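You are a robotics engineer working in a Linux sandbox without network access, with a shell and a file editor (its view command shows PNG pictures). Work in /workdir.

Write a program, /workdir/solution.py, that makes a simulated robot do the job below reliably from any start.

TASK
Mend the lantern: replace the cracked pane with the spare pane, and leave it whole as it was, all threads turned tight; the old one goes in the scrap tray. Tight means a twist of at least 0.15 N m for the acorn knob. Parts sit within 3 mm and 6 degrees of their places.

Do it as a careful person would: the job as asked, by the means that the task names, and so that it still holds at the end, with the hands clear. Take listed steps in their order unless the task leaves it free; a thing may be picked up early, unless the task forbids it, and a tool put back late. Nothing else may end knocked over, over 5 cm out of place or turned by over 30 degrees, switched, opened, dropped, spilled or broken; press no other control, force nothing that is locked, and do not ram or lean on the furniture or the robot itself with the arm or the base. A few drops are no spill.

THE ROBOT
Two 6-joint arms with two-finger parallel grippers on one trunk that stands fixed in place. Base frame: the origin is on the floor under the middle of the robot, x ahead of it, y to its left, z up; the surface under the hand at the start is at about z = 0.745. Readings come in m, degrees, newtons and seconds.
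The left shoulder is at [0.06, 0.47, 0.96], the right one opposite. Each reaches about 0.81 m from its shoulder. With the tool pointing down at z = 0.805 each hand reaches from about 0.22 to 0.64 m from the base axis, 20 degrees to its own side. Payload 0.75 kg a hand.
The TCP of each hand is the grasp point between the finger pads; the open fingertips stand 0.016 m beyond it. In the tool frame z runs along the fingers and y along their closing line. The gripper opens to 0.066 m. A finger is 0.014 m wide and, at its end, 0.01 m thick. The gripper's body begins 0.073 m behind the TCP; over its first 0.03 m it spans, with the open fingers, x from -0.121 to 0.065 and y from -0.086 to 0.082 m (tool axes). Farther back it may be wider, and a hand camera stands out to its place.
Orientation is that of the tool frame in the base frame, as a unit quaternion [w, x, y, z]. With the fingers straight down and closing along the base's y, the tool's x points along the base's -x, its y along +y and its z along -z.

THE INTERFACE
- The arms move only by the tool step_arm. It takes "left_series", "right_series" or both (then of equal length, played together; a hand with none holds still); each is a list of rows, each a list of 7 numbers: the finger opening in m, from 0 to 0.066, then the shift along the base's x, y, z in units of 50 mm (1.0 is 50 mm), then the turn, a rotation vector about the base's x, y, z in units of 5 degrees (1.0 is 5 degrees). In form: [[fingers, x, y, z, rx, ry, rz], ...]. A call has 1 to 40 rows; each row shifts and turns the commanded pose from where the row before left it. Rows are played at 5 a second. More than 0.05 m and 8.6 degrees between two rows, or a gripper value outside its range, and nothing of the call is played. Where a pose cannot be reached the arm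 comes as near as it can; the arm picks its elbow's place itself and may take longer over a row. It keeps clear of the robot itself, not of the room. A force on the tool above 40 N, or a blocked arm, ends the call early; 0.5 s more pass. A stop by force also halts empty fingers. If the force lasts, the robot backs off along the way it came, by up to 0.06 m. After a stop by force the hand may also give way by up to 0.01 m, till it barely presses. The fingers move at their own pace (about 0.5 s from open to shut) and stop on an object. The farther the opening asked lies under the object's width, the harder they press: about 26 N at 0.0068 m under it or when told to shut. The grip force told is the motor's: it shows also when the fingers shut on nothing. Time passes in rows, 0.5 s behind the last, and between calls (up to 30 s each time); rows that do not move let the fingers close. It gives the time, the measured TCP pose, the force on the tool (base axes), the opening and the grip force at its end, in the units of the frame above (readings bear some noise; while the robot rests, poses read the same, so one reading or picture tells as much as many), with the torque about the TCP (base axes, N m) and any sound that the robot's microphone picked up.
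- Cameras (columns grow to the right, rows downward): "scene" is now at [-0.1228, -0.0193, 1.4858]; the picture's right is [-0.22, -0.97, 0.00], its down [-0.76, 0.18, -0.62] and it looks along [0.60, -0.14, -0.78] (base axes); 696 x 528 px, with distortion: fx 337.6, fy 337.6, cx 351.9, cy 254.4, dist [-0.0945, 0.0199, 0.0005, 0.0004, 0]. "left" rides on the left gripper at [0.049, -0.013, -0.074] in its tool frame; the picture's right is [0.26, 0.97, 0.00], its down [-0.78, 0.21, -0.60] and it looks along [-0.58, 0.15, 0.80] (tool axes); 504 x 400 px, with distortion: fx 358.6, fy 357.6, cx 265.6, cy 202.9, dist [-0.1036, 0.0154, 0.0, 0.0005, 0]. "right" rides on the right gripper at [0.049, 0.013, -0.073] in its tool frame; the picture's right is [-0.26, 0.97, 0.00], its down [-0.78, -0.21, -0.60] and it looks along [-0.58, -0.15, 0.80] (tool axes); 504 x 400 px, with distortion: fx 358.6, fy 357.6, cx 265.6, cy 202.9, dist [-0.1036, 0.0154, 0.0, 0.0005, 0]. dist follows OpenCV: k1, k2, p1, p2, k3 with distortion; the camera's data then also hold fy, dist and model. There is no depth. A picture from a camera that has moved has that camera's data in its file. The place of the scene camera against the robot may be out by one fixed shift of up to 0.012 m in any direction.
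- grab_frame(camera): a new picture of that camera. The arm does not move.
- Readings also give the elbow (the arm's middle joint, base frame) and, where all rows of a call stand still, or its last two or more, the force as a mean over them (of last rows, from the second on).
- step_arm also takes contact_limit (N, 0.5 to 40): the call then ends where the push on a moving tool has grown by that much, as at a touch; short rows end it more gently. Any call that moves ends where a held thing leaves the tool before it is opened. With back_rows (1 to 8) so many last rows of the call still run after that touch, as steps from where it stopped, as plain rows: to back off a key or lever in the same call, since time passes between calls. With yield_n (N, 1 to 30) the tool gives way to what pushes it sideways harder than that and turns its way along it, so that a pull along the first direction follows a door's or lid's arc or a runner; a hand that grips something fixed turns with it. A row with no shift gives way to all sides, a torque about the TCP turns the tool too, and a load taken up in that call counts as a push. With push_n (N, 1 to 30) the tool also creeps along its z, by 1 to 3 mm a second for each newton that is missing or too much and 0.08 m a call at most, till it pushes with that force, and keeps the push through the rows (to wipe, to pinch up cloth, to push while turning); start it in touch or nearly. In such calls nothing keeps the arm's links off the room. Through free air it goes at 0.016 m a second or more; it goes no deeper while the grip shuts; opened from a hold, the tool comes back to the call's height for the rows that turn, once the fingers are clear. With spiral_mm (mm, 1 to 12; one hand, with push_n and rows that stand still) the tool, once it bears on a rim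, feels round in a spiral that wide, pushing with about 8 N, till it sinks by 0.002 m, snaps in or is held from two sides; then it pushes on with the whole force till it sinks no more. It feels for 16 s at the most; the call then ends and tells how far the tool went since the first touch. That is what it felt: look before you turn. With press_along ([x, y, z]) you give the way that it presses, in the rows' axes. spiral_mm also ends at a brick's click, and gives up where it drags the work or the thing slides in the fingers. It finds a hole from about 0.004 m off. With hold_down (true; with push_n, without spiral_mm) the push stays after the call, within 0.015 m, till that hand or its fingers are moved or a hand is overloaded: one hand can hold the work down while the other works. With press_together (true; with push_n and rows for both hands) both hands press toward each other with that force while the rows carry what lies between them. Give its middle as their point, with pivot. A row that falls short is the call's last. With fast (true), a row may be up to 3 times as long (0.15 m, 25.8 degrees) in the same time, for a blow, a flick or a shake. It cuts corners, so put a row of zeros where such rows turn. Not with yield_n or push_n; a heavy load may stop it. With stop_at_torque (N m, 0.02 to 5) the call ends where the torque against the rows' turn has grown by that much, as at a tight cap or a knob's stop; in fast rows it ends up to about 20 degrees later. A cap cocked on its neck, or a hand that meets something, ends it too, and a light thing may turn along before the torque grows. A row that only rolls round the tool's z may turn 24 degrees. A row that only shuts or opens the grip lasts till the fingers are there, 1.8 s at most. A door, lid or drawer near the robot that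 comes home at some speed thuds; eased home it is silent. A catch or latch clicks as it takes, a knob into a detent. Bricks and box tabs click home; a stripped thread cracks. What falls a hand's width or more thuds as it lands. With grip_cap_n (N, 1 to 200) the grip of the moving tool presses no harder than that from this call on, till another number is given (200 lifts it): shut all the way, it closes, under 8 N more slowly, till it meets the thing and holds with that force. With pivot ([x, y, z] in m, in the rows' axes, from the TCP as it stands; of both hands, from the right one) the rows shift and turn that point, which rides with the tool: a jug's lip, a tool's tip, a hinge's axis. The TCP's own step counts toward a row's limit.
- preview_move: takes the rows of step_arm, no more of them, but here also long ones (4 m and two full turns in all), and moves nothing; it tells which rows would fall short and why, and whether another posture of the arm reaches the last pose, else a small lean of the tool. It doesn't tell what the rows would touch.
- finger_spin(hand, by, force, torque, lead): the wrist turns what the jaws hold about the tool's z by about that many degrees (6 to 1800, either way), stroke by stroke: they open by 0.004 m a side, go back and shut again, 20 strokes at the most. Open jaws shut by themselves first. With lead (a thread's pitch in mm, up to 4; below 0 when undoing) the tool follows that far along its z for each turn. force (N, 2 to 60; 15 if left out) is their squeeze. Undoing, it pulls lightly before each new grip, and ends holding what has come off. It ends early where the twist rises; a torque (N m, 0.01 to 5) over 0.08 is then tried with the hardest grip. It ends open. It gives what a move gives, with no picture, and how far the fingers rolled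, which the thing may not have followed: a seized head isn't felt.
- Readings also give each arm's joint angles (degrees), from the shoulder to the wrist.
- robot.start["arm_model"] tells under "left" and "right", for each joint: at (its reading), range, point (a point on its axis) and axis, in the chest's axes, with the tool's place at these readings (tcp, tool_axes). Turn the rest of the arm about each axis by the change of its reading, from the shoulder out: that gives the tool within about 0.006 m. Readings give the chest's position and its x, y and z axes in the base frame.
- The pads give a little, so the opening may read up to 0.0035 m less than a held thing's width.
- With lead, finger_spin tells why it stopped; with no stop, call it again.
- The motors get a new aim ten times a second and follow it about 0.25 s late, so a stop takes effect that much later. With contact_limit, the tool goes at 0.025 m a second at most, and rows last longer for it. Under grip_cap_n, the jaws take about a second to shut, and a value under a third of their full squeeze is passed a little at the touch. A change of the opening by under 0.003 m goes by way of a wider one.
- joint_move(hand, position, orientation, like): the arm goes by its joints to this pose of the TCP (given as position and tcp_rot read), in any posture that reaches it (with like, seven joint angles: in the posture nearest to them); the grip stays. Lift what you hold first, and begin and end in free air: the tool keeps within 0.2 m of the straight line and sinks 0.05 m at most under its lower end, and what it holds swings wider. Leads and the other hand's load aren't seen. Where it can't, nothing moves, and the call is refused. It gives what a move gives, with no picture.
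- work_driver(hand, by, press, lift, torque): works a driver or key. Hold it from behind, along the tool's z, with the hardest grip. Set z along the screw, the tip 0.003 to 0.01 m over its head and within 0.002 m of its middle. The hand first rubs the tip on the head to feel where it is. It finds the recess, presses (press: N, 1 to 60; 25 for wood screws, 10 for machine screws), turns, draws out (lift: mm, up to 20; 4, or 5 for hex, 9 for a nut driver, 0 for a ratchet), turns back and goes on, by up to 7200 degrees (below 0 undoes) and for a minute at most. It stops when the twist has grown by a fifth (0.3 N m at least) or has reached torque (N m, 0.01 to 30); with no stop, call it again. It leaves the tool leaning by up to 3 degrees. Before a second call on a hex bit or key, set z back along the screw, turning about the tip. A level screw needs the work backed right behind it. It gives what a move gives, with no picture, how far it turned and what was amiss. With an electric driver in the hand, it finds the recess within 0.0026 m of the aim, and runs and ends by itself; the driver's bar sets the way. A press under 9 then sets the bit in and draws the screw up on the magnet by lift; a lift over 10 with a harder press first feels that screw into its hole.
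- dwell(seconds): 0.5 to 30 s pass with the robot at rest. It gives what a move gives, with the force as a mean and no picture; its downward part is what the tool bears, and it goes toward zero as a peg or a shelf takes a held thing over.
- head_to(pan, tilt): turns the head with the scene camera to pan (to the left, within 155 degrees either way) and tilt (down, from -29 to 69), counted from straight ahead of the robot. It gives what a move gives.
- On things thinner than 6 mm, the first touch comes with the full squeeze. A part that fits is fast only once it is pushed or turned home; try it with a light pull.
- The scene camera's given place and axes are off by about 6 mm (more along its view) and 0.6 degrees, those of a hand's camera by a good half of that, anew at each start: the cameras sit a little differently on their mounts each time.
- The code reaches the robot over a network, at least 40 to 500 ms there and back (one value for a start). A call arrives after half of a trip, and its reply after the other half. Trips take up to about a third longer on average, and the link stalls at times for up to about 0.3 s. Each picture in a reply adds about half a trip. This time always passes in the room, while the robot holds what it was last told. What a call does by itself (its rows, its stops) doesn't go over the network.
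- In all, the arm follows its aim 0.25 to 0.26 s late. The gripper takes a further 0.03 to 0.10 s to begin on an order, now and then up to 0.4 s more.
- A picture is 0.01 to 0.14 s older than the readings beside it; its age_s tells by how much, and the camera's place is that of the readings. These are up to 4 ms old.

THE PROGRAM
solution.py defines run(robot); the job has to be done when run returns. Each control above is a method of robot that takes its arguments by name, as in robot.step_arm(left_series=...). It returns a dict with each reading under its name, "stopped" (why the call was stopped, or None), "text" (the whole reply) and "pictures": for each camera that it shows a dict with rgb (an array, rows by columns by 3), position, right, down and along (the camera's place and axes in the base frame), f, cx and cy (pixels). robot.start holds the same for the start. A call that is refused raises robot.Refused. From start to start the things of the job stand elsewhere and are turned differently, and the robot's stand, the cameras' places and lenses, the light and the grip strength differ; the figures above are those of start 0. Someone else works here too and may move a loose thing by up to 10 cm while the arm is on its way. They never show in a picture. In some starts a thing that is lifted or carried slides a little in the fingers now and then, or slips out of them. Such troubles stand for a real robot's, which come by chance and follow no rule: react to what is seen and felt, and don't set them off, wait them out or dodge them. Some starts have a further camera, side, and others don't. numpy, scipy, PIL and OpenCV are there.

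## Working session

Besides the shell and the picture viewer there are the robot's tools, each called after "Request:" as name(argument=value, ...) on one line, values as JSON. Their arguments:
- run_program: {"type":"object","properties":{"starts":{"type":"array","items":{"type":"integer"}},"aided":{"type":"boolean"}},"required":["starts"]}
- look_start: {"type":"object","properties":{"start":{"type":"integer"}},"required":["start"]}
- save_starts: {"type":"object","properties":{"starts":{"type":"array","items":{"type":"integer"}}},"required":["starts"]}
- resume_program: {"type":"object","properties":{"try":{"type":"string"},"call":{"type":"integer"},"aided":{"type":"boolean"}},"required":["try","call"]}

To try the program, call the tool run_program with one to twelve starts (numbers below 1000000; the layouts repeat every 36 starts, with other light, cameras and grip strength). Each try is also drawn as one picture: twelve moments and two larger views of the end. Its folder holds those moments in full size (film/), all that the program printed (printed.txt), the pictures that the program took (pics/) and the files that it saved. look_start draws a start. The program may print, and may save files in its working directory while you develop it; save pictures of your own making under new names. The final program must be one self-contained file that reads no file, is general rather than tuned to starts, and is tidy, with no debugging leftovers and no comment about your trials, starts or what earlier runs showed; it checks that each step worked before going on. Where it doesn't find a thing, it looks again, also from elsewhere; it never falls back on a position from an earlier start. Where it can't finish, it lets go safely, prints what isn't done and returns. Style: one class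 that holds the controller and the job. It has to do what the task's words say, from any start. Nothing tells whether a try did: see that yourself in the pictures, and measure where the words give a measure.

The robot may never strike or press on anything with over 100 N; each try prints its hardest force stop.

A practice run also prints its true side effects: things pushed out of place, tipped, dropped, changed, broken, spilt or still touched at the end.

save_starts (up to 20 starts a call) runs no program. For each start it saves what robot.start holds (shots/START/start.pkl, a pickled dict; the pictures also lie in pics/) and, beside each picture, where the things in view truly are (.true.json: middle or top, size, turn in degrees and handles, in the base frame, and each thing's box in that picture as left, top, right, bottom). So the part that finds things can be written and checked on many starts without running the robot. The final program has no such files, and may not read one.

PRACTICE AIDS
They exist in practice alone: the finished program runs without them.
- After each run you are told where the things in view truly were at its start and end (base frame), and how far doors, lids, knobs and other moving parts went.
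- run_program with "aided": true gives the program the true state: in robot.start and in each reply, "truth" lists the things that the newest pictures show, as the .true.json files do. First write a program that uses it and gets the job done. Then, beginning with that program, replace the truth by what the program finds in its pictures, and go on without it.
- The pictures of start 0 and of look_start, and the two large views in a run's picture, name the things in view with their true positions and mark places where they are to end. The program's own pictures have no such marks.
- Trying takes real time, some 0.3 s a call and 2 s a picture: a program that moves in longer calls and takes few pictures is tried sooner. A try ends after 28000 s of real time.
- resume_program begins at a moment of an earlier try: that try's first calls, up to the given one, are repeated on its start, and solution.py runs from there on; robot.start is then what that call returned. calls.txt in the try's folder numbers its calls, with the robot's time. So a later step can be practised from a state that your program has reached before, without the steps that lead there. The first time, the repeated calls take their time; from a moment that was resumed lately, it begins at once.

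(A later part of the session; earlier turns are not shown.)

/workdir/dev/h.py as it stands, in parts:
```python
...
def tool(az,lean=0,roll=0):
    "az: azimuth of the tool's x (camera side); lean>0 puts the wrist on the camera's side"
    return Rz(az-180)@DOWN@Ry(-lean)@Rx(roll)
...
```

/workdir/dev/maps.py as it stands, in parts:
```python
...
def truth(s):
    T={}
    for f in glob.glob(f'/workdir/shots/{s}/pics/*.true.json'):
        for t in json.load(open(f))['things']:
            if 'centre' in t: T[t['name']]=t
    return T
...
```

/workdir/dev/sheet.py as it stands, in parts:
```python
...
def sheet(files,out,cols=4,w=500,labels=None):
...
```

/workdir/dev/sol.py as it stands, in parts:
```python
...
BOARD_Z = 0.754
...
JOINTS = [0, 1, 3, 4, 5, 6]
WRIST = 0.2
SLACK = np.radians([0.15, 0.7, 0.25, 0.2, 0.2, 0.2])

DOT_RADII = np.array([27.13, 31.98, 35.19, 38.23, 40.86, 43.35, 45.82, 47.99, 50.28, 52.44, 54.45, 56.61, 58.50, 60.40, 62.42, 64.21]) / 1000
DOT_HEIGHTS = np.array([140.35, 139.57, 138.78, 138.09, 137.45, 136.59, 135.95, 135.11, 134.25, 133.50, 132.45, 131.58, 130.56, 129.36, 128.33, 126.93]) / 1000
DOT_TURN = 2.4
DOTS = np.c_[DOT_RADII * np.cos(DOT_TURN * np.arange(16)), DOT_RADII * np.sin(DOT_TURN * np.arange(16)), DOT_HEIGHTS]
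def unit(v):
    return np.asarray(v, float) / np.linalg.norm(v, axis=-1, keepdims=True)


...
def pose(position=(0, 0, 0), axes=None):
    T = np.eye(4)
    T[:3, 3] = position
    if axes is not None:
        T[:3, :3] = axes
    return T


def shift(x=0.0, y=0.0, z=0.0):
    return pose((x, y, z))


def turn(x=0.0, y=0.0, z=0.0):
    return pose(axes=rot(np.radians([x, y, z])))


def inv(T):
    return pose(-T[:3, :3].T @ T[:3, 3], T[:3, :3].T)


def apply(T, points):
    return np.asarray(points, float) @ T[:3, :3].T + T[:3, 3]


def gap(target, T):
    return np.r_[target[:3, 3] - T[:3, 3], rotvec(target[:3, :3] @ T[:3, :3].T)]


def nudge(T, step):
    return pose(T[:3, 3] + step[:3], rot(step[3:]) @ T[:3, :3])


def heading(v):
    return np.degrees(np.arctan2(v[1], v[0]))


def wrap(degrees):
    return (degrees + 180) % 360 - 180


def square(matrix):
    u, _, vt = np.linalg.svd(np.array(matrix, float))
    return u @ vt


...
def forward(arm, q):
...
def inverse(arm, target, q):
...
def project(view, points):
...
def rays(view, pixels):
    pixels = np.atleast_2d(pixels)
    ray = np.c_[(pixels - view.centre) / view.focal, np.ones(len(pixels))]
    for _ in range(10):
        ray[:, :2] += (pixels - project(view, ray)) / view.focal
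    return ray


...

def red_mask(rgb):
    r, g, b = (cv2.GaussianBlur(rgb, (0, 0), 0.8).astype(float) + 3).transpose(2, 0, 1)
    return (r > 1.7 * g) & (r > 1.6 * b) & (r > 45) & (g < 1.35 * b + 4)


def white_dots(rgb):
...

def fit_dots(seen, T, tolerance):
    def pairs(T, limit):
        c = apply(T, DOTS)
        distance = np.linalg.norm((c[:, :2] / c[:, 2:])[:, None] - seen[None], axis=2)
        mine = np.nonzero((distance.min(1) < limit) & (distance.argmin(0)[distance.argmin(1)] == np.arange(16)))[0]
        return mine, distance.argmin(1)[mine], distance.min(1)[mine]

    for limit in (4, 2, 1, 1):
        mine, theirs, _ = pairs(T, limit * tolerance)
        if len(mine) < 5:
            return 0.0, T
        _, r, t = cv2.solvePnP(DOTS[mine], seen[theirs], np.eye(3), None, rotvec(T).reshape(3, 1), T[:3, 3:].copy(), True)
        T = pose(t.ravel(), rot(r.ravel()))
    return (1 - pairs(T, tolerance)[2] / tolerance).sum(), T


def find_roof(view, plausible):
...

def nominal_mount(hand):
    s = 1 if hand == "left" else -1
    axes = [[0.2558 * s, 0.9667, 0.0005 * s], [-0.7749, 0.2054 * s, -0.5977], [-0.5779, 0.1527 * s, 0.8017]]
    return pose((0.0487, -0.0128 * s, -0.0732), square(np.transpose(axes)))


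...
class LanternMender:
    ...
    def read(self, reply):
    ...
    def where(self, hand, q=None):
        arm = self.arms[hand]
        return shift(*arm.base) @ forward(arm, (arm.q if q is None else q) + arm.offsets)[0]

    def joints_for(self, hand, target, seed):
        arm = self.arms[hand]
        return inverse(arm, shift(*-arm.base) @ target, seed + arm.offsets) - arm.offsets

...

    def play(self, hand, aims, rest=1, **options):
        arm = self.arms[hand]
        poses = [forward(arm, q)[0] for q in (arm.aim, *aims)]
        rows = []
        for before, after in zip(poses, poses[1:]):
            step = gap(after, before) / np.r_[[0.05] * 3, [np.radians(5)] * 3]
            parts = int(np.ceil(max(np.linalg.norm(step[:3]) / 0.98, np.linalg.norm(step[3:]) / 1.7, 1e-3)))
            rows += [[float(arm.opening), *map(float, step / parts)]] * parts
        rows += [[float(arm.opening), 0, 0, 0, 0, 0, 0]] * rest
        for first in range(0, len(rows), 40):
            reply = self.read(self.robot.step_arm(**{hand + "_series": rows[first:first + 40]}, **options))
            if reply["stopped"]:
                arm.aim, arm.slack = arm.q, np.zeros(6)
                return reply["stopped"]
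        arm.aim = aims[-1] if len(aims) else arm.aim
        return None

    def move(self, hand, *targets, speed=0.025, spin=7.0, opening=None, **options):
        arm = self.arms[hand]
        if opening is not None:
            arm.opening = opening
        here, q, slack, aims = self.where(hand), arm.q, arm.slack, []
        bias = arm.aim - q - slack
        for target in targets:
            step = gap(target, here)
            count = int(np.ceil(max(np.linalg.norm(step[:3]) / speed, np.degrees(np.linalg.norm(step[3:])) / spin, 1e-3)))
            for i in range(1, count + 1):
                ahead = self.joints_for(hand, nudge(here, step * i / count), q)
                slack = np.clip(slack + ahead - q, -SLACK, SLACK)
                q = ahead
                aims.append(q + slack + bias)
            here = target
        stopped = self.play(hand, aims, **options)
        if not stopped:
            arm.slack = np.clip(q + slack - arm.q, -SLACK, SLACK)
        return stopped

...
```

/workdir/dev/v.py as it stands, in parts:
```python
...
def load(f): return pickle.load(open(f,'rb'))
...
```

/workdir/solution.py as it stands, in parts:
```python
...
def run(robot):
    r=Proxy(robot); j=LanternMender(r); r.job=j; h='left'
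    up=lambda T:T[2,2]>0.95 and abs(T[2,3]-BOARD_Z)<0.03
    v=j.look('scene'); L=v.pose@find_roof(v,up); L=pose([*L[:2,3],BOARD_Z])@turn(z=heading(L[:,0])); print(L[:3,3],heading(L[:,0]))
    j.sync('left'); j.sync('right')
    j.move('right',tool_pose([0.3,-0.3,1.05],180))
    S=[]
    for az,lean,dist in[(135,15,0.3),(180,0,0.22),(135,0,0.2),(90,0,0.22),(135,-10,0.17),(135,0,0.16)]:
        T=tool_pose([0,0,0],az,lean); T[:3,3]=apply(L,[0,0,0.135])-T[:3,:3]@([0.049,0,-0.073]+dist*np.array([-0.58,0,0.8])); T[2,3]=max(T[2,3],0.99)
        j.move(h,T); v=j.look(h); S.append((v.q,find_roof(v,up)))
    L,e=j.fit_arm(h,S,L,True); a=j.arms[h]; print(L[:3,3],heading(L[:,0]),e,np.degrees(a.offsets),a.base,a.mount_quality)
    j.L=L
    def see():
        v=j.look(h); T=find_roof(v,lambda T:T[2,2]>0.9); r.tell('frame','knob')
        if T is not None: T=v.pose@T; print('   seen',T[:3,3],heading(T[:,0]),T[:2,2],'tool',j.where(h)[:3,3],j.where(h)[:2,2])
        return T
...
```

```bash
cd /workdir; head -24 runs/016_start1/trace.txt | grep -v pic | cut -c1-150; python3 - <<'E'
import pickle,numpy as np
f=open('/workdir/runs/016_start1/calls.pkl','rb')
while True:
    try: n,name,k,r=pickle.load(f)
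    except EOFError: break
    if n in (7,9,11,13,15,17,18,19,20,21,33):
        print(n,r['left_joint angles'],[l for l in r['text'].split('\n') if not l.startswith(('left_','right_','chest','t:','head','truth'))][:3])
E
```

```text
[0.4095 0.0276 0.754 ] -89.57958976983143
#2 t=1.4 joint_move {'hand': 'left', 'position': [0.2665998103858065, 0.11240003148771542, 1.0962998117161198], 'orientation': [np.float64(-0.00300003
#3 t=2.3 joint_move {'hand': 'right', 'position': [0.26969955437306, -0.10260022541099127, 1.0990995259094667], 'orientation': [np.float64(-0.00199997
#4 t=5.0 step_arm {'right_series': 10} p=[0.3004, -0.2978, 1.0527] F=[3.9, 2.6, 2.1] Tz=-0.03 w=0.0662 gf=0.0 
#5 t=7.3 step_arm {'left_series': 8} p=[0.2958, 0.141, 1.0165] F=[3.8, -5.1, 1.7] Tz=0.0 w=0.0658 gf=0.1 
#7 t=10.3 step_arm {'left_series': 8} p=[0.33, 0.028, 0.9885] F=[-4.8, 8.1, -2.0] Tz=-0.04 w=0.0658 gf=0.0 
#9 t=13.2 step_arm {'left_series': 8} p=[0.3633, 0.0739, 0.989] F=[6.1, -8.8, 1.3] Tz=0.02 w=0.0658 gf=0.1 
#11 t=15.9 step_arm {'left_series': 8} p=[0.4081, 0.1089, 0.994] F=[-2.8, 4.2, -0.8] Tz=0.04 w=0.0658 gf=0.0 
#13 t=18.7 step_arm {'left_series': 8} p=[0.383, 0.0523, 0.9874] F=[-2.3, 2.9, 0.6] Tz=0.03 w=0.0658 gf=0.1 
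#15 t=20.3 step_arm {'left_series': 3} p=[0.3844, 0.0514, 0.9732] F=[8.3, -10.9, 2.2] Tz=0.0 w=0.0658 gf=0.0 
[0.4211 0.0444 0.754 ] -88.50771636783695 [0.3927 1.4931 0.1888 1.5116 0.7264 0.5169] [-0.0113  0.2741  0.3241 -2.0607 -1.6554 -1.8874] [-0.     -0.  
#17 t=23.1 step_arm {'left_series': 3} p=[0.3917, 0.0709, 0.9566] F=[7.5, -9.5, 1.6] Tz=0.02 w=0.0658 gf=0.0 
#18 t=24.4 step_arm {'left_series': 3} p=[0.3561, 0.1136, 0.9337] F=[5.2, -5.2, -0.8] Tz=-0.04 w=0.0658 gf=0.1 
#19 t=26.3 step_arm {'left_series': 6} p=[0.2489, 0.2408, 0.8727] F=[3.9, -4.0, -1.4] Tz=0.03 w=0.0658 gf=0.0 
#20 t=27.6 step_arm {'left_series': 15} p=[0.2098, 0.2919, 0.8488] F=[2.9, -3.6, -2.1] Tz=0.02 w=0.0658 gf=0.0 
#21 t=28.5 step_arm {'left_series': 15} p=[0.209, 0.2925, 0.8484] F=[3.1, -3.4, -1.4] Tz=0.05 w=0.0658 gf=0.1 
#22 t=29.4 step_arm {'left_series': 15} p=[0.209, 0.2926, 0.8484] F=[2.8, -2.7, -1.0] Tz=0.04 w=0.0658 gf=0.1 
7 [58.7, 34.7, 0.0, 52.4, -0.2, 93.3, 58.4] ["left joints allow a turn about the tool's z of: [230.0, -110.0]"]
9 [52.4, 29.4, 0.0, 61.3, 0.3, 89.4, 7.6] ["left joints allow a turn about the tool's z of: [180.0, -160.0]"]
11 [46.0, 30.0, 0.0, 59.2, 0.0, 90.8, -43.8] ["left joints allow a turn about the tool's z of: [130.0, -220.0]"]
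13 [51.7, 55.6, 0.0, 14.2, 1.6, 120.2, 7.5] ["left joints allow a turn about the tool's z of: [180.0, -160.0]"]
15 [52.2, 40.6, 0.0, 44.9, 0.2, 97.4, 7.2] ["left joints allow a turn about the tool's z of: [180.0, -160.0]"]
17 [49.7, 35.3, 0.0, 57.4, 1.5, 88.1, 4.8] ["left joints allow a turn about the tool's z of: [180.0, -170.0]"]
18 [49.6, 24.0, 0.0, 80.8, 1.5, 76.1, 5.3] ["left joints allow a turn about the tool's z of: [180.0, -170.0]"]
19 [49.9, 0.7, 0.0, 127.8, 1.1, 51.8, 5.6] ["left joints allow a turn about the tool's z of: [180.0, -170.0]"]
20 [49.6, -6.6, 0.0, 142.8, 0.6, 43.8, 5.5] ["left hand out of reach, approached as far as the arm can: row 3 (row 3: the arm would meet the robot's body; short by 0.012 m and 0.0 degrees)", "left joints allow a turn about the tool's z of: [0.0, -80.0]"]
21 [49.6, -6.7, 0.0, 143.0, 0.6, 43.7, 5.5] ["left hand out of reach, approached as far as the arm can: row 1 (row 1: the arm would meet the robot's body; short by 0.027 m and 0.0 degrees)", "left joints allow a turn about the tool's z of: [0.0, -80.0]"]
33 [50.2, 58.4, 0.0, 12.5, 0.7, 111.8, -161.7] ['left hand out of reach, approached as far as the arm can: row 1 (row 1: the arm is stretched; short by 0.037 m and 0.0 degrees)', "left joints allow a turn about the tool's z of: [10.0, -330.0]"]
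```

```bash
cd /workdir; python3 - <<'E'
s=open('/workdir/dev/sol.py').read()
i=s.index('    def joints_for('); k=s.index('    def play(')
s=s[:i]+'''    def to_wrist(self, hand, T):
        arm = self.arms[hand]
        return T[:3, 3] - WRIST * T[:3, 2] - arm.base - arm.points[1]

    def stretch(self, hand, T):
        return np.linalg.norm(self.to_wrist(hand, T))

    def joints_for(self, hand, target, seed):
        arm = self.arms[hand]
        excess = max(self.stretch(hand, target) - FULL_STRETCH, 0) * unit(self.to_wrist(hand, target))
        return inverse(arm, shift(*(-arm.base - excess)) @ target, seed + arm.offsets) - arm.offsets

'''+s[k:]
s=s.replace("WRIST = 0.2\n","WRIST = 0.2\nFULL_STRETCH = 0.598\n")
open('/workdir/dev/sol.py','w').write(s)
s=open('/workdir/dev/proxy.py').read()
i=s.index("                ex={a:b"); k=s.index("            return r")
s=s[:i]+'''                ex=[l[:170] for l in r['text'].split('\\n') if not l.startswith(('left_','right_','chest','t:','head','truth','stops so far')) and 'joints allow' not in l and l]
                opt=' '.join(str(len(b)) if a.endswith('series') else f'{a}={b}' for a,b in k.items() if a not in('position','orientation','like'))
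                mm=lambda p:' '.join(f'{x*1e3:.1f}' for x in p)
                for h in hs:
                    T=s.job.where(h,None) if False else None
                    print(f"#{s.n} {r['t']} {h[0].upper()} {name if name!='step_arm' else ''}{opt} p={mm(r[h+'_position'])} F={' '.join(f'{x:.0f}' for x in r[h+'_ft_force'])} Tz={r[h+'_ft_torque'][2]} w={r[h+'_grip_width']*1e3:.1f} gf={r[h+'_grip_force']:.0f} {' | '.join(ex)}")
'''.replace("                    T=s.job.where(h,None) if False else None\n","")+s[k:]
open('/workdir/dev/proxy.py','w').write(s)
E
sed -i 's/(135,-10,0.17)/(135,5,0.19)/' solution.py
cat > dev/tr <<'E'
#!/bin/bash
# usage: tr [run] : trace without single-step lines
d=${1:-$(ls -d /workdir/runs/*/ | tail -1)}
grep -v '^#[0-9]* pic\|^#[0-9]* [0-9.]* [LR] [0-9]* p=.*gf=[0-9]* $' $d/trace.txt | cut -c1-${2:-190}
E
chmod +x dev/tr
```

```text
(no output)
```

Request:
run_program(starts=[1], aided=true)

```text
start 1: the program ran to its end; ended at 334 s after 171 calls; force stops 0; side effects: none; picture: runs/017_start1/film.png
truly, at the start (base frame, m): lantern frame middle [0.412, 0.039, 0.838], turned -89.0 degrees; spare pane middle [0.451, -0.131, 0.8], turned -92.0 degrees; blue pane middle [0.411, 0.078, 0.814], turned -179.0 degrees; toadstool roof middle [0.412, 0.039, 0.887], turned -89.0 degrees; acorn knob middle [0.412, 0.039, 0.928], turned -89.0 degrees; cracked pane middle [0.373, 0.038, 0.814], turned -89.0 degrees; scrap tray top [0.347, -0.134, 0.758], turned -95.0 degrees; scrap tray middle [0.347, -0.134, 0.763], turned -95.0 degrees; lantern project board middle [0.418, -0.015, 0.756], turned -92.0 degrees
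truly, at the end (base frame, m): lantern frame middle [0.403, 0.035, 0.838], turned 0.0 degrees; spare pane middle [0.451, -0.131, 0.8], turned -92.0 degrees; green pane middle [0.403, 0.075, 0.814], turned 179.0 degrees; blue pane middle [0.364, 0.036, 0.814], turned -90.0 degrees; toadstool roof middle [0.402, 0.036, 0.887], turned -4.0 degrees; acorn knob middle [0.403, 0.035, 0.934], turned -15.0 degrees; cracked pane middle [0.403, -0.003, 0.814], turned -1.0 degrees; scrap tray top [0.347, -0.135, 0.758], turned -95.0 degrees; lantern project board middle [0.418, -0.015, 0.756], turned -92.0 degrees; scrap tray middle [0.347, -0.135, 0.763], turned -95.0 degrees; purple t-shirt middle [0.431, -0.488, 0.783]; laundry tray middle [0.427, -0.48, 0.772], turned -90.0 degrees; lantern leaflet middle [0.715, -0.235, 0.878], turned -87.0 degrees
```

```bash
cd /workdir; dev/tr | tail -n +4 | head -90
```

```text
[0.4206 0.0446 0.754 ] -88.57853577790205 [0.6262 1.8652 0.483  1.1237 0.5681 0.3017] [-0.0042  0.167   0.2081 -2.0331 -1.4485 -1.9654] [-0.     -0.     -0.0003] 0.9583333333333334
   TRUE lantern frame [0.412, 0.039, 0.838] -89.0 0
   TRUE acorn knob [0.412, 0.039, 0.928] -89.0 0
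   seen [0.4187 0.0449 0.7541] -88.55296198104789 [ 0.0087 -0.0002] tool [0.4207 0.0448 0.9614] [-0.0023  0.0053]
#28 40.4 L 2 grip_cap_n=20 p=412.4 43.3 934.0 F=3 -5 1 Tz=-0.02 w=23.4 gf=18 
   TRUE lantern frame [0.411, 0.04, 0.838] -5.0 0
   TRUE acorn knob [0.411, 0.04, 0.929] -150.0 0
STATE knob0 30
   TRUE lantern frame [0.411, 0.04, 0.838] -5.0 0
   TRUE acorn knob [0.411, 0.04, 0.929] -150.0 0
#38 65.5 L 2 grip_cap_n=20 p=412.0 44.4 937.0 F=-7 9 -2 Tz=0.01 w=24.7 gf=18 
   TRUE lantern frame [0.411, 0.04, 0.838] 108.0 0
   TRUE acorn knob [0.411, 0.04, 0.93] 149.0 0
STATE knob1 40
   TRUE lantern frame [0.411, 0.04, 0.838] 108.0 0
   TRUE acorn knob [0.411, 0.04, 0.93] 149.0 0
#46 88.5 L 2 grip_cap_n=20 p=413.0 44.1 937.3 F=-2 4 0 Tz=-0.02 w=24.9 gf=18 
   TRUE lantern frame [0.411, 0.039, 0.838] 115.0 0
   TRUE acorn knob [0.411, 0.039, 0.93] 75.0 0
STATE knob2 48
   TRUE lantern frame [0.411, 0.039, 0.838] 115.0 0
   TRUE acorn knob [0.411, 0.039, 0.93] 76.0 0
   seen [0.4176 0.0453 0.7535] 115.44707081489965 [ 0.0065 -0.0021] tool [0.4193 0.0452 0.936 ] [0.0053 0.0003]
#54 111.5 L 2 grip_cap_n=20 p=410.3 44.1 933.5 F=-2 2 -1 Tz=0.0 w=24.9 gf=19 
   TRUE lantern frame [0.411, 0.04, 0.839] 116.0 0
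   TRUE acorn knob [0.411, 0.04, 0.931] 16.0 0
STATE knob3 56
   TRUE lantern frame [0.41, 0.041, 0.839] 117.0 0
   TRUE acorn knob [0.41, 0.041, 0.931] 21.0 0
   TRUE lantern frame [0.405, 0.042, 0.842] 117.0 3
   TRUE acorn knob [0.401, 0.045, 0.934] 28.0 3
#70 142.7 L 2 grip_cap_n=20 p=406.0 39.2 940.5 F=-1 -1 -0 Tz=0.04 w=25.0 gf=18 
   TRUE lantern frame [0.415, 0.043, 0.839] -168.0 0
   TRUE acorn knob [0.415, 0.044, 0.932] -57.0 0
STATE knob4 72
   TRUE lantern frame [0.415, 0.04, 0.849] -169.0 2
   TRUE acorn knob [0.414, 0.043, 0.942] -57.0 2
   TRUE lantern frame [0.417, 0.037, 0.838] -170.0 0
   TRUE acorn knob [0.417, 0.037, 0.932] -58.0 0
#90 178.6 L 2 grip_cap_n=20 p=410.7 44.2 938.7 F=0 -1 0 Tz=0.01 w=24.2 gf=18 
   TRUE lantern frame [0.408, 0.03, 0.839] 91.0 1
   TRUE acorn knob [0.409, 0.03, 0.933] -119.0 1
STATE knob5 92
   TRUE lantern frame [0.41, 0.03, 0.849] 91.0 0
   TRUE acorn knob [0.41, 0.03, 0.942] -119.0 0
   TRUE lantern frame [0.409, 0.029, 0.838] 91.0 0
   TRUE acorn knob [0.409, 0.029, 0.932] -119.0 0
#102 205.1 L 2 grip_cap_n=20 p=405.9 39.6 940.4 F=5 -10 2 Tz=0.02 w=24.8 gf=18 
   TRUE lantern frame [0.411, 0.035, 0.84] -47.0 0
   TRUE acorn knob [0.411, 0.035, 0.934] 168.0 0
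STATE knob6 104
   TRUE lantern frame [0.411, 0.034, 0.849] -47.0 0
   TRUE acorn knob [0.412, 0.035, 0.942] 168.0 0
   TRUE lantern frame [0.412, 0.036, 0.838] -47.0 0
   TRUE acorn knob [0.412, 0.036, 0.932] 168.0 0
#123 241.4 L 2 grip_cap_n=20 p=408.8 42.2 940.4 F=0 0 -0 Tz=-0.03 w=24.8 gf=18 
   TRUE lantern frame [0.414, 0.042, 0.839] -39.0 1
   TRUE acorn knob [0.415, 0.041, 0.934] 110.0 1
   seen [0.4218 0.0493 0.7547] -42.09066848953493 [ 0.0101 -0.0142] tool [0.4227 0.0502 0.9385] [-0.0001  0.0024]
STATE knob7 125
   TRUE lantern frame [0.415, 0.042, 0.845] -39.0 0
   TRUE acorn knob [0.415, 0.042, 0.94] 111.0 0
   seen [0.4233 0.0488 0.7609] -41.513970349211455 [ 0.005  -0.0063] tool [0.4233 0.0512 0.9448] [-0.0014  0.001 ]
   TRUE lantern frame [0.416, 0.042, 0.838] -39.0 0
   TRUE acorn knob [0.416, 0.042, 0.933] 111.0 0
#138 271.5 L 2 grip_cap_n=20 p=414.1 47.0 940.8 F=2 -2 2 Tz=0.04 w=25.1 gf=18 
   TRUE lantern frame [0.416, 0.042, 0.839] -39.0 0
   TRUE acorn knob [0.416, 0.042, 0.934] 48.0 0
STATE knob8 140
   TRUE lantern frame [0.416, 0.041, 0.847] -39.0 1
   TRUE acorn knob [0.415, 0.042, 0.942] 48.0 1
   TRUE lantern frame [0.417, 0.039, 0.838] -39.0 0
   TRUE acorn knob [0.417, 0.039, 0.934] 47.0 0
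#160 309.1 L 2 grip_cap_n=20 p=412.4 45.8 942.2 F=5 -6 4 Tz=-0.04 w=23.2 gf=18 
   TRUE lantern frame [0.402, 0.034, 0.842] 0.0 3
   TRUE acorn knob [0.406, 0.032, 0.937] -15.0 3
STATE knob9 162
   TRUE lantern frame [0.405, 0.034, 0.849] 0.0 2
   TRUE acorn knob [0.407, 0.033, 0.945] -14.0 2
   TRUE lantern frame [0.403, 0.035, 0.838] 0.0 0
   TRUE acorn knob [0.403, 0.035, 0.934] -15.0 0
   seen [0.4092 0.0415 0.754 ] -3.2231468168630575 [0.0063 0.0002] tool [0.4126 0.042  0.9746] [ 0.0022 -0.0041]
STATE off 171
```

```bash
cd /workdir; cat > dev/t6.py <<'E'
import sys; sys.path.insert(0,'/workdir/dev')
from sol import *
import pickle,glob
np.set_printoptions(precision=3,suppress=True,linewidth=200)
im=np.full((900,1800,3),255,np.uint8)
for rowi,(run,s) in enumerate((('runs/015_start1',1),('runs/015_start2',2),('runs/017_start1',1))):
    st=pickle.load(open(f'shots/{s}/start.pkl','rb'))
    j=LanternMender(SimpleNamespace(start=st)); a=j.arms['left']
    f=open(run+'/calls.pkl','rb'); C=None; D=[]
    while True:
        try: n,name,k,r=pickle.load(f)
        except EOFError: break
        if 'left_position' not in r: continue
        j.read(r)
        if name=='joint_move' and k['hand']=='left':
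            w,x,y,z=k['orientation']; C=pose(k['position'],Rotation.from_quat([x,y,z,w]).as_matrix())
        elif C is not None:
            for row in k.get('left_series',[]): C=nudge(C,np.array(row[1:])*np.r_[[0.05]*3,[np.radians(5)]*3])
        if C is not None: D.append((inverse(a,C,a.q)-a.q,forward(a,a.q)[1].T@np.r_[r['left_ft_force'],r['left_ft_torque']]))
    E=np.array([d[0] for d in D]);Tq=np.array([d[1] for d in D])
    for i in range(6):
        p=np.polyfit(Tq[:,i],E[:,i],1); print(run,i,'kp %.1f c %.2f res %.3f sdE %.3f  tau range'%(-1/p[0],np.degrees(p[1]),np.degrees(np.std(E[:,i]-np.polyval(p,Tq[:,i]))),np.degrees(E[:,i].std())),np.percentile(Tq[:,i],[3,50,97]))
        for t,e in zip(Tq[:,i],E[:,i]): cv2.circle(im,(int(150+300*i+t/Tq[:,i].std()*45),int(150+300*rowi-(e-E[:,i].mean())/E[:,i].std()*45)),2,(0,0,200),-1)
cv2.imwrite('dev/a.png',im)
E
python3 dev/t6.py
```

```text
runs/015_start1 0 kp 883.7 c -0.04 res 0.138 sdE 0.139  tau range [-0.511 -0.016  0.546]
runs/015_start1 1 kp 988.5 c -1.11 res 0.629 sdE 0.631  tau range [-1.294  0.062  1.549]
runs/015_start1 2 kp 448.8 c -0.22 res 0.461 sdE 0.508  tau range [-2.612 -0.133  2.627]
runs/015_start1 3 kp 130.4 c -0.02 res 0.159 sdE 0.166  tau range [-0.202 -0.     0.196]
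runs/015_start1 4 kp -1306.9 c -0.11 res 0.331 sdE 0.335  tau range [-2.158 -0.06   1.944]
runs/015_start1 5 kp 35.4 c -0.08 res 0.210 sdE 0.213  tau range [-0.041  0.     0.04 ]
runs/015_start2 0 kp 1030.7 c -0.01 res 0.131 sdE 0.132  tau range [-0.491  0.004  0.504]
runs/015_start2 1 kp 1307.9 c -1.03 res 0.638 sdE 0.639  tau range [-1.476 -0.031  1.604]
runs/015_start2 2 kp 387.7 c -0.51 res 0.394 sdE 0.474  tau range [-2.955 -0.455  2.899]
runs/015_start2 3 kp 151.9 c -0.04 res 0.168 sdE 0.174  tau range [-0.205  0.011  0.233]
runs/015_start2 4 kp -3665.7 c -0.04 res 0.310 sdE 0.310  tau range [-2.421 -0.23   2.164]
runs/015_start2 5 kp 31.3 c 0.02 res 0.215 sdE 0.219  tau range [-0.042 -0.     0.041]
runs/017_start1 0 kp 186.0 c 0.06 res 0.174 sdE 0.209  tau range [-0.673  0.016  0.76 ]
runs/017_start1 1 kp 690.3 c -1.10 res 0.544 sdE 0.578  tau range [-3.695  0.322  5.044]
runs/017_start1 2 kp 449.7 c -0.69 res 0.628 sdE 0.688  tau range [-3.988  0.157  4.43 ]
runs/017_start1 3 kp 146.1 c -0.00 res 0.149 sdE 0.161  tau range [-0.256  0.006  0.319]
runs/017_start1 4 kp 3700.9 c 0.13 res 0.411 sdE 0.411  tau range [-2.541 -0.164  2.478]
runs/017_start1 5 kp 21.0 c -0.07 res 0.348 sdE 0.356  tau range [-0.052 -0.004  0.044]
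```

View /workdir/dev/a.png

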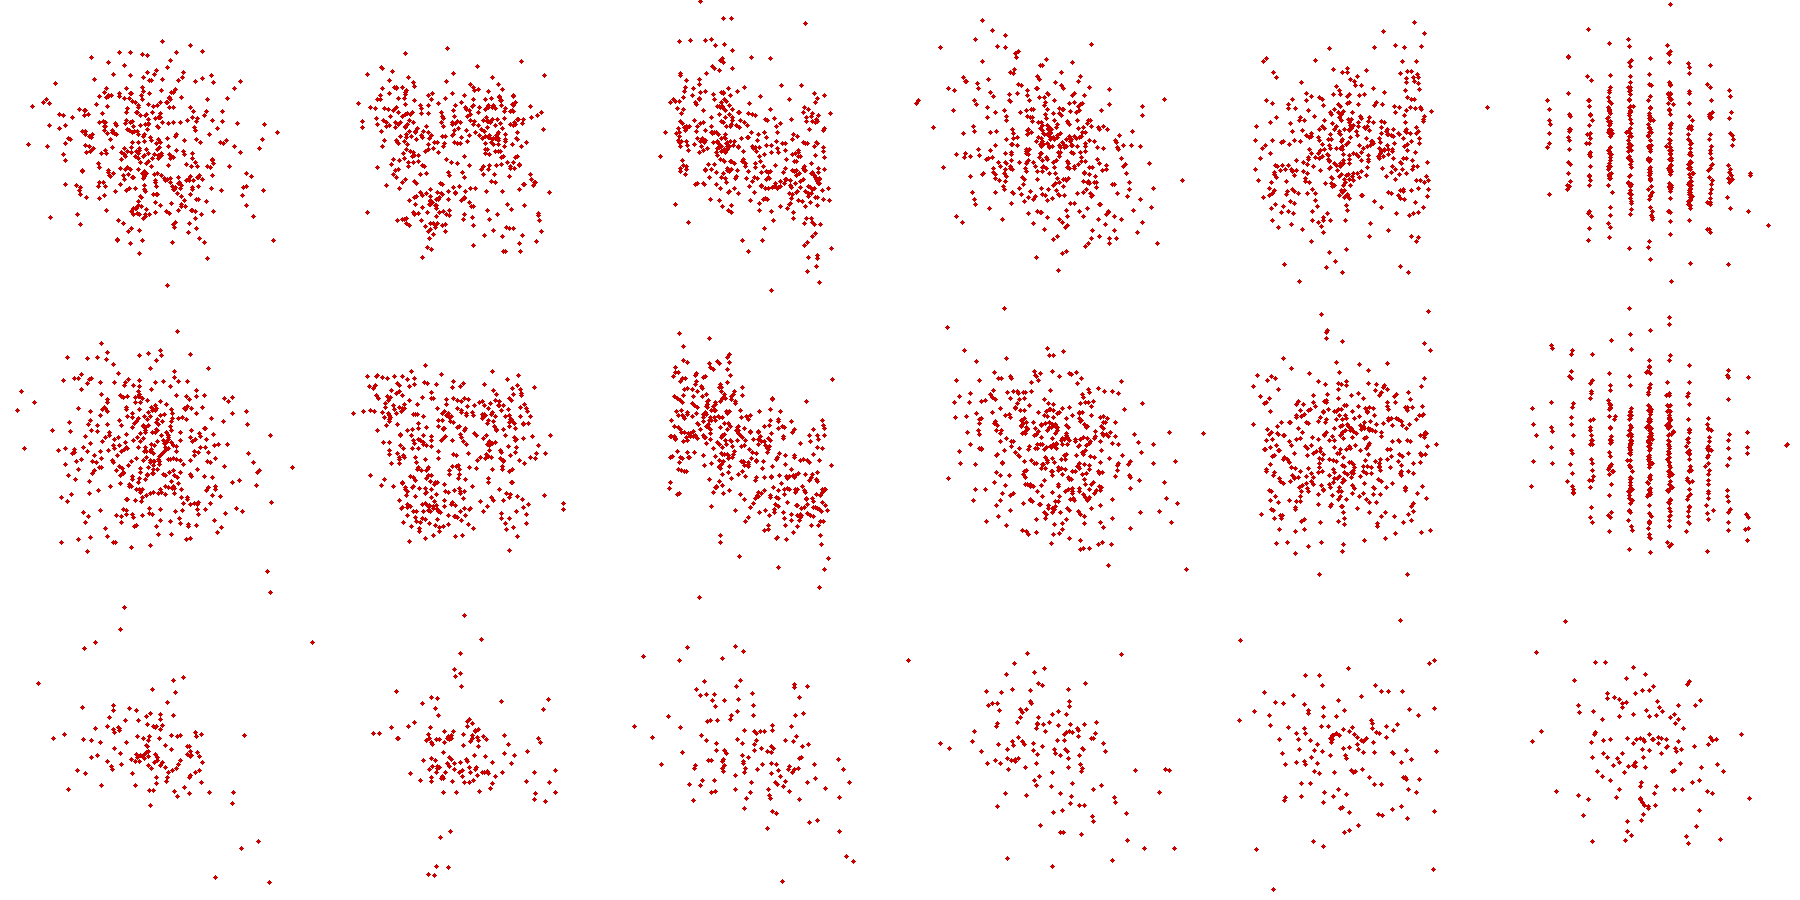

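```bash
cd /workdir; cat > dev/t7.py <<'E'
import sys; sys.path.insert(0,'/workdir/dev')
from sol import *; from sheet import sheet; from load import *
ims=[]
for f in sorted(glob.glob('runs/017_start1/c*_left.pkl'))[6:14]:
    v=load(f); s=white_dots(v.rgb); im=v.rgb[...,::-1].copy()
    for x,y,w in s: cv2.circle(im,(int(x),int(y)),4,(255,0,0),2)
    ims.append(im)
sheet(ims,'dev/a.png',4,400)
E
cat > dev/load.py <<'E'
import pickle,glob,numpy as np
from types import SimpleNamespace
import sol
np.set_printoptions(precision=4,suppress=True,linewidth=200)
def load(f):
    P=pickle.load(open(f,'rb')); c=P['cam']
    v=SimpleNamespace(rgb=np.asarray(P['rgb']),focal=np.array([P['f'],P.get('fy',P['f'])]),centre=np.array([P['cx'],P['cy']]),dist=np.array(P.get('dist',np.zeros(5)),float),truth=P['truth'],cam=c,arms=P.get('arms'))
    if c in sol.HANDS:
        a=P['arms'][c]; v.tool=sol.shift(*a.base)@sol.forward(a,a.q+a.offsets)[0]; v.pose=v.tool@a.mount; v.q=a.q; v.width=a.width
    else: v.pose=sol.pose(P['position'],sol.square(np.transpose([P[k] for k in('right','down','along')])))
    return v
E
python3 dev/t7.py
```

```text
(no output)
```

View /workdir/dev/a.png

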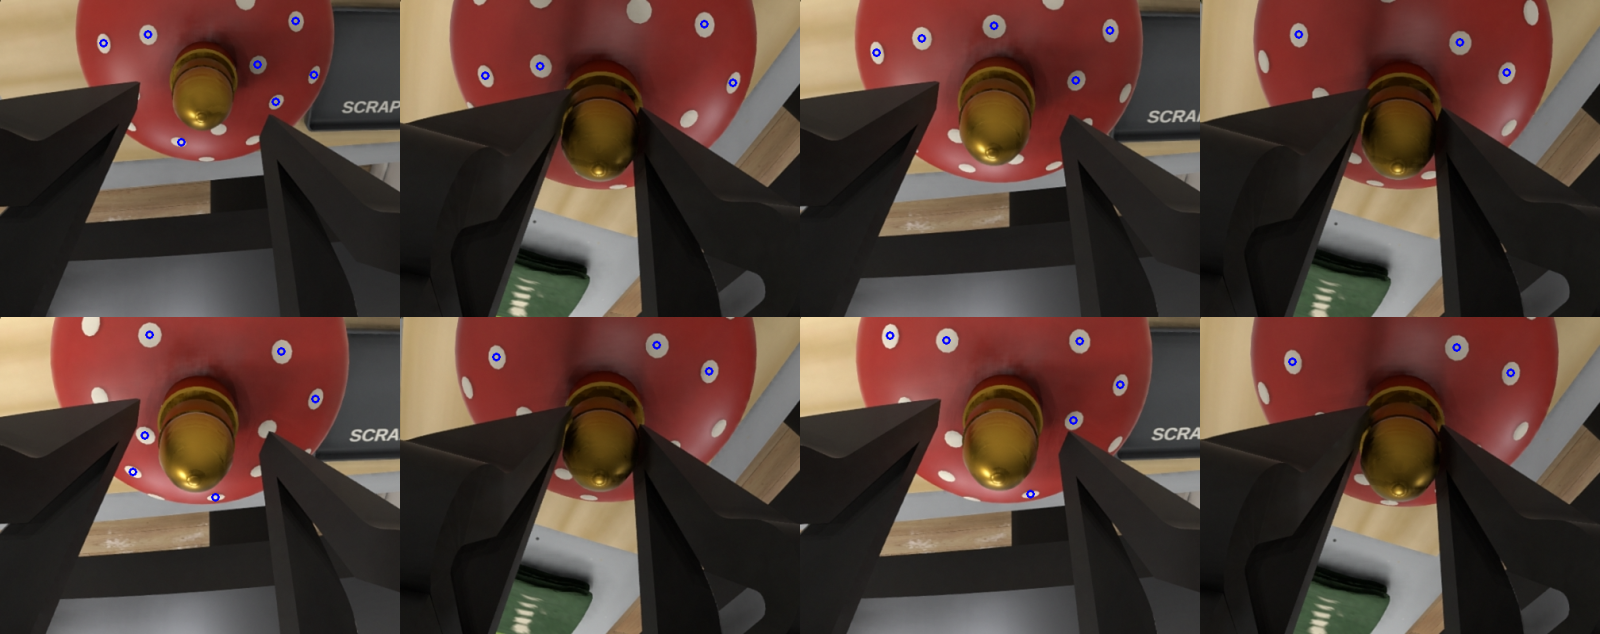

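```bash
cd /workdir; python3 - <<'E'
s=open('/workdir/dev/sol.py').read()
i=s.index('def red_mask('); k=s.index('def fit_dots(')
s=s[:i]+'''def red_mask(rgb, ratio=1.7):
    r, g, b = (cv2.GaussianBlur(rgb, (0, 0), 0.8).astype(float) + 3).transpose(2, 0, 1)
    return (r > ratio * g) & (r > (ratio - 0.1) * b) & (r > 45) & (g < 1.35 * b + 4)


def white_dots(rgb):
    found = []
    for ratio in (1.7, 1.45, 1.28):
        count, labels, stats, _ = cv2.connectedComponentsWithStats((~red_mask(rgb, ratio)).astype(np.uint8), connectivity=4)
        for i in range(1, count):
            x, y, w, h, area = stats[i]
            if not 6 <= area <= 2500 or area < 0.4 * w * h or x == 0 or y == 0 or x + w == rgb.shape[1] or y + h == rgb.shape[0]:
                continue
            x0, y0 = max(x - 4, 0), max(y - 4, 0)
            window = np.s_[y0:y + h + 4, x0:x + w + 4]
            spot, patch = (labels[window] == i), rgb[window].astype(float)
            wide = cv2.dilate(spot.astype(np.uint8), np.ones((3, 3))) > 0
            ring = (cv2.dilate(spot.astype(np.uint8), np.ones((7, 7))) > 0) & ~wide
            high, low = np.percentile(patch[spot, 1], 80), np.median(patch[ring, 1])
            if high < 1.5 * low + 1 or np.median(patch[spot, 2]) < 0.6 * np.median(patch[spot, 0]):
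                continue
            weight = np.clip((patch[wide, 1] - low) / (high - low) * 2 - 0.6, 0, 1)
            rows, columns = np.nonzero(wide)
            dot = [x0 + weight @ columns / weight.sum(), y0 + weight @ rows / weight.sum(), weight.sum()]
            if all(np.hypot(dot[0] - other[0], dot[1] - other[1]) > 0.7 * max(w, h) for other in found):
                found.append(dot)
    return np.array(found).reshape(-1, 3)


'''+s[k:]
k=s.index('def nominal_mount(')
s=s[:k]+'''def track_roof(view, guess, tilt=0.02):
    spots = white_dots(view.rgb)[:, :2]
    if len(spots) < 3:
        return None
    spread = np.array([0.005, 0.005, 0.01, tilt, tilt, 0.3])
    middle = shift(z=0.135)

    def placed(step):
        return nudge(guess @ middle, step) @ inv(middle)

    def misfit(step):
        offsets = spots[:, None] - project(view, apply(inv(view.pose) @ placed(step), DOTS))[None]
        nearest = np.linalg.norm(offsets, axis=2).argmin(1)
        return np.r_[offsets[np.arange(len(spots)), nearest].ravel() / 0.7, step / spread]

    fits = []
    for rise, yaw in itertools.product((0, -0.012, 0.012), (0, -0.25, 0.25)):
        rough = least_squares(misfit, np.array([0, 0, rise, 0, 0, yaw]), x_scale=spread, loss="cauchy", f_scale=15, max_nfev=15)
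        fits.append(least_squares(misfit, rough.x, x_scale=spread, loss="cauchy", f_scale=2, max_nfev=15))
    fit = min(fits, key=lambda fit: fit.cost)
    good = np.linalg.norm(fit.fun[:-6].reshape(-1, 2), axis=1) < 2.5
    return placed(fit.x) if good.sum() >= max(3, 0.7 * len(spots)) else None


'''+s[k:]
s=s.replace("SLACK = np.radians([0.15, 0.7, 0.25, 0.2, 0.2, 0.2])\n","SLACK = np.radians([0.15, 0.7, 0.25, 0.2, 0.2, 0.2])\nSAG = np.array([0, 0.041, 0.023, 0.05, 0.025, 0])\nSTIFFNESS = np.array([43, 265, 227, 10.4, 37, 10.4])\n")
s=s.replace("bias = arm.aim - q - slack\n","bias = arm.aim - q - slack - self.sag(hand, q)\n").replace("aims.append(q + slack + bias)","aims.append(q + slack + self.sag(hand, q) + bias)")
k=s.index('    def play(')
s=s[:k]+'''    def sag(self, hand, q):
        return SAG * forward(self.arms[hand], q)[1][2]

    def bear(self, hand, force, rest=2):
        arm = self.arms[hand]
        arm.slack = np.zeros(6)
        aim = arm.q + self.sag(hand, arm.q) - force * forward(arm, arm.q)[1][2] / STIFFNESS
        return self.play(hand, np.linspace(arm.aim, aim, 3)[1:], rest=rest)

'''+s[k:]
open('/workdir/dev/sol.py','w').write(s)
E
cat > dev/t7.py <<'E'
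import sys; sys.path.insert(0,'/workdir/dev')
from sol import *; from sheet import sheet; from load import *; import time
for f in sorted(glob.glob('runs/017_start1/c*_left.pkl'))[:26]:
    v=load(f); t=[t for t in v.truth if t['name']=='toadstool roof'][0]
    G=pose(np.array(t['centre'])+[0.0087,0.0056,-0.133])@turn(z=t['yaw']); t0=time.time()
    T=track_roof(v,shift(0.003,-0.003,0.006)@G@turn(z=12)); t1=time.time(); F=find_roof(v,lambda T:T[2,2]>0.9)
    e=lambda T:None if T is None else np.r_[gap(T@shift(z=.133),G@shift(z=.133))[:3]*1e3,np.degrees(gap(T,G)[3:])].round(1)
    print(len(white_dots(v.rgb)),e(T),e(None if F is None else v.pose@F),round(t1-t0,2))
E
python3 dev/t7.py | tail -22
```

```text
32 None [-11.    0.3   0.5  -0.6   2.3   2.6] 0.54
35 None [-11.9  -0.7   1.5  -0.4   2.2   2.2] 0.52
7 [-0.9  0.2  0.1  0.   0.5  0.5] [-0.9  0.2  0.   0.   0.6  0.5] 0.31
5 [-0.3  1.2 -0.   0.2  0.1 -0. ] None 0.41
8 [-0.6  0.9  0.1 -0.1  0.3  0. ] None 0.33
5 [-0.   0.7 -0.1  0.2  0.2  0.1] None 0.32
6 [ 0.1  0.4 -0.1  0.2  0.3  0. ] None 0.31
5 [ 0.1  0.4 -0.   0.2  0.3  0.3] None 0.32
8 [-0.3  0.4 -0.4  0.1  0.4  0.5] [-0.3  0.4 -0.5  0.2  0.4  0.5] 0.33
5 [-0.6  0.7  0.   0.3  0.3  0.7] None 0.34
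5 [ 0.   1.  -0.   0.3  0.2 -0. ] None 0.27
8 [-0.6  0.7  0.4 -1.  -1.7  0.5] [-0.5  0.7  0.4 -1.1 -1.8  0.4] 0.38
5 [-0.6  0.3  0.3 -0.1  0.1  0.7] None 0.42
6 [-0.6  0.7  0.4 -0.6 -0.2  0.5] None 0.39
6 [-0.   0.8 -0.1  0.2  0.3  0.8] None 0.55
5 [-0.4  0.5 -0.1  0.1  0.5  0.6] None 0.51
5 [-0.1  0.5  0.1  0.1  0.3  1. ] None 0.38
7 [-0.2  0.3 -0.1  0.2  0.2  1. ] [-0.2  0.3 -0.1  0.2  0.3  1. ] 0.44
5 [-0.9  0.5 -0.1  0.2  0.6  0.1] None 0.41
5 [-0.   0.5  0.1  0.   0.4  0.2] None 0.35
9 [-0.5  0.6 -0.2  0.1  0.5  0.7] None 0.49
6 [-0.5  0.8 -0.3  0.5  0.4  0.9] [-0.5  0.8 -0.3  0.8  0.6  0.9] 0.45
```

```bash
cd /workdir; python3 - <<'E'
s=open('/workdir/dev/sol.py').read()
s=s.replace("(g < 1.35 * b + 4)","(g < (0.5 + 0.5 * ratio) * b + 4)")
s=s.replace('''    spots = white_dots(view.rgb)[:, :2]
    if len(spots) < 3:
        return None
    spread''','''    spots = white_dots(view.rgb)[:, :2]
    centre, ray = apply(inv(view.pose) @ guess, [0, 0, 0.125]), unit(rays(view, spots))
    spots = spots[np.linalg.norm(np.cross(ray, centre), axis=1) < 0.08]
    if len(spots) < 3:
        return None
    spread''')
open('/workdir/dev/sol.py','w').write(s)
E
cat >> dev/load.py <<'E'
def shot(s,c):
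    import json,os
    st=pickle.load(open(f'/workdir/shots/{s}/start.pkl','rb'))
    if c not in st['pictures']: return None
    P=st['pictures'][c]
    return SimpleNamespace(rgb=np.asarray(P['rgb']),focal=np.array([P['f'],P.get('fy',P['f'])]),centre=np.array([P['cx'],P['cy']]),dist=np.array(P.get('dist',np.zeros(5)),float),pose=sol.pose(P['position'],sol.square(np.transpose([P[k] for k in('right','down','along')]))),cam=c)
E
cat > dev/t8.py <<'E'
import sys; sys.path.insert(0,'/workdir/dev')
from sol import *; from load import *; from maps import truth; import time
for s in range(40):
    t=truth(s)['toadstool roof']; out=[]
    for c in('scene','side','left','right'):
        v=shot(s,c)
        if v is None: continue
        t0=time.time(); F=find_roof(v,lambda T:T[2,2]>0.95 and abs(T[2,3]-BOARD_Z)<0.04)
        if F is None: out.append(f'{c[:2]}:-({len(white_dots(v.rgb))})'); continue
        F=v.pose@F; out.append(f"{c[:2]}:{np.linalg.norm(apply(F,[0,0,.133])[:2]-t['centre'][:2])*1e3:.0f}mm,{wrap(heading(F[:,0])-t['yaw']):.0f}d")
    print(s,*out,end=' | ' if s%2==0 else '\n')
E
python3 dev/t8.py
```

```text
0 sc:13mm,-0d le:26mm,5d ri:-(17) | 1 sc:9mm,-1d si:9mm,0d le:7mm,2d ri:-(21)
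2 sc:14mm,-0d si:9mm,0d le:9mm,-1d ri:-(11) | 3 sc:2mm,0d si:6mm,-1d le:7mm,2d ri:-(18)
4 sc:3mm,-0d si:11mm,-0d le:-(0) ri:-(17) | 5 sc:4mm,0d si:2mm,0d le:9mm,1d ri:-(15)
6 sc:9mm,-0d si:11mm,1d le:6mm,2d ri:-(26) | 7 sc:11mm,0d si:5mm,1d le:15mm,1d ri:-(22)
8 sc:1mm,-0d si:4mm,-0d le:14mm,-2d ri:15mm,1d | 9 sc:5mm,1d si:11mm,-0d le:-(2) ri:-(9)
10 sc:4mm,-1d si:20mm,-0d le:5mm,-0d ri:-(9) | 11 sc:3mm,-0d si:3mm,-0d le:13mm,-3d ri:-(16)
12 sc:7mm,0d si:7mm,-0d le:-(2) ri:-(10) | 13 sc:14mm,0d si:4mm,-0d le:-(2) ri:-(17)
14 sc:2mm,-0d si:3mm,-0d le:-(6) ri:-(15) | 15 sc:3mm,0d si:7mm,0d le:3mm,-3d ri:-(25)
16 sc:4mm,0d si:19mm,0d le:10mm,2d ri:-(5) | 17 sc:19mm,0d si:-(1) le:-(0) ri:-(5)
18 sc:0mm,1d si:9mm,-0d le:5mm,-0d ri:-(3) | 19 sc:7mm,-0d le:11mm,-4d ri:-(9)
20 sc:4mm,-1d si:4mm,-1d le:9mm,-4d ri:-(4) | 21 sc:16mm,-0d si:16mm,0d le:-(4) ri:-(20)
22 sc:4mm,-0d si:17mm,-0d le:13mm,-0d ri:-(23) | 23 sc:6mm,-1d si:4mm,-1d le:-(1) ri:-(8)
24 sc:6mm,-0d si:1mm,-1d le:8mm,-2d ri:-(19) | 25 sc:11mm,1d si:5mm,0d le:-(2) ri:-(20)
26 sc:-(3) si:11mm,0d le:18mm,-1d ri:-(21) | 27 sc:2mm,-0d si:11mm,-0d le:17mm,1d ri:-(8)
28 sc:6mm,1d le:-(3) ri:-(17) | 29 sc:11mm,0d si:-(4) le:-(3) ri:-(12)
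30 sc:7mm,-1d si:7mm,-1d le:-(4) ri:-(10) | 31 sc:4mm,-0d si:-(1) le:1mm,-0d ri:-(16)
32 sc:10mm,0d si:15mm,0d le:-(0) ri:-(7) | 33 sc:12mm,-0d si:-(4) le:3mm,3d ri:-(15)
34 sc:11mm,0d si:-(5) le:6mm,0d ri:-(15) | 35 sc:12mm,1d si:8mm,0d le:7mm,5d ri:-(18)
36 sc:11mm,0d le:26mm,5d ri:-(17) | 37 sc:12mm,0d si:2mm,-0d le:-(4) ri:-(23)
38 sc:5mm,-0d si:10mm,1d le:12mm,-1d ri:-(9) | 39 sc:9mm,1d si:-(1) le:11mm,1d ri:-(21)
```

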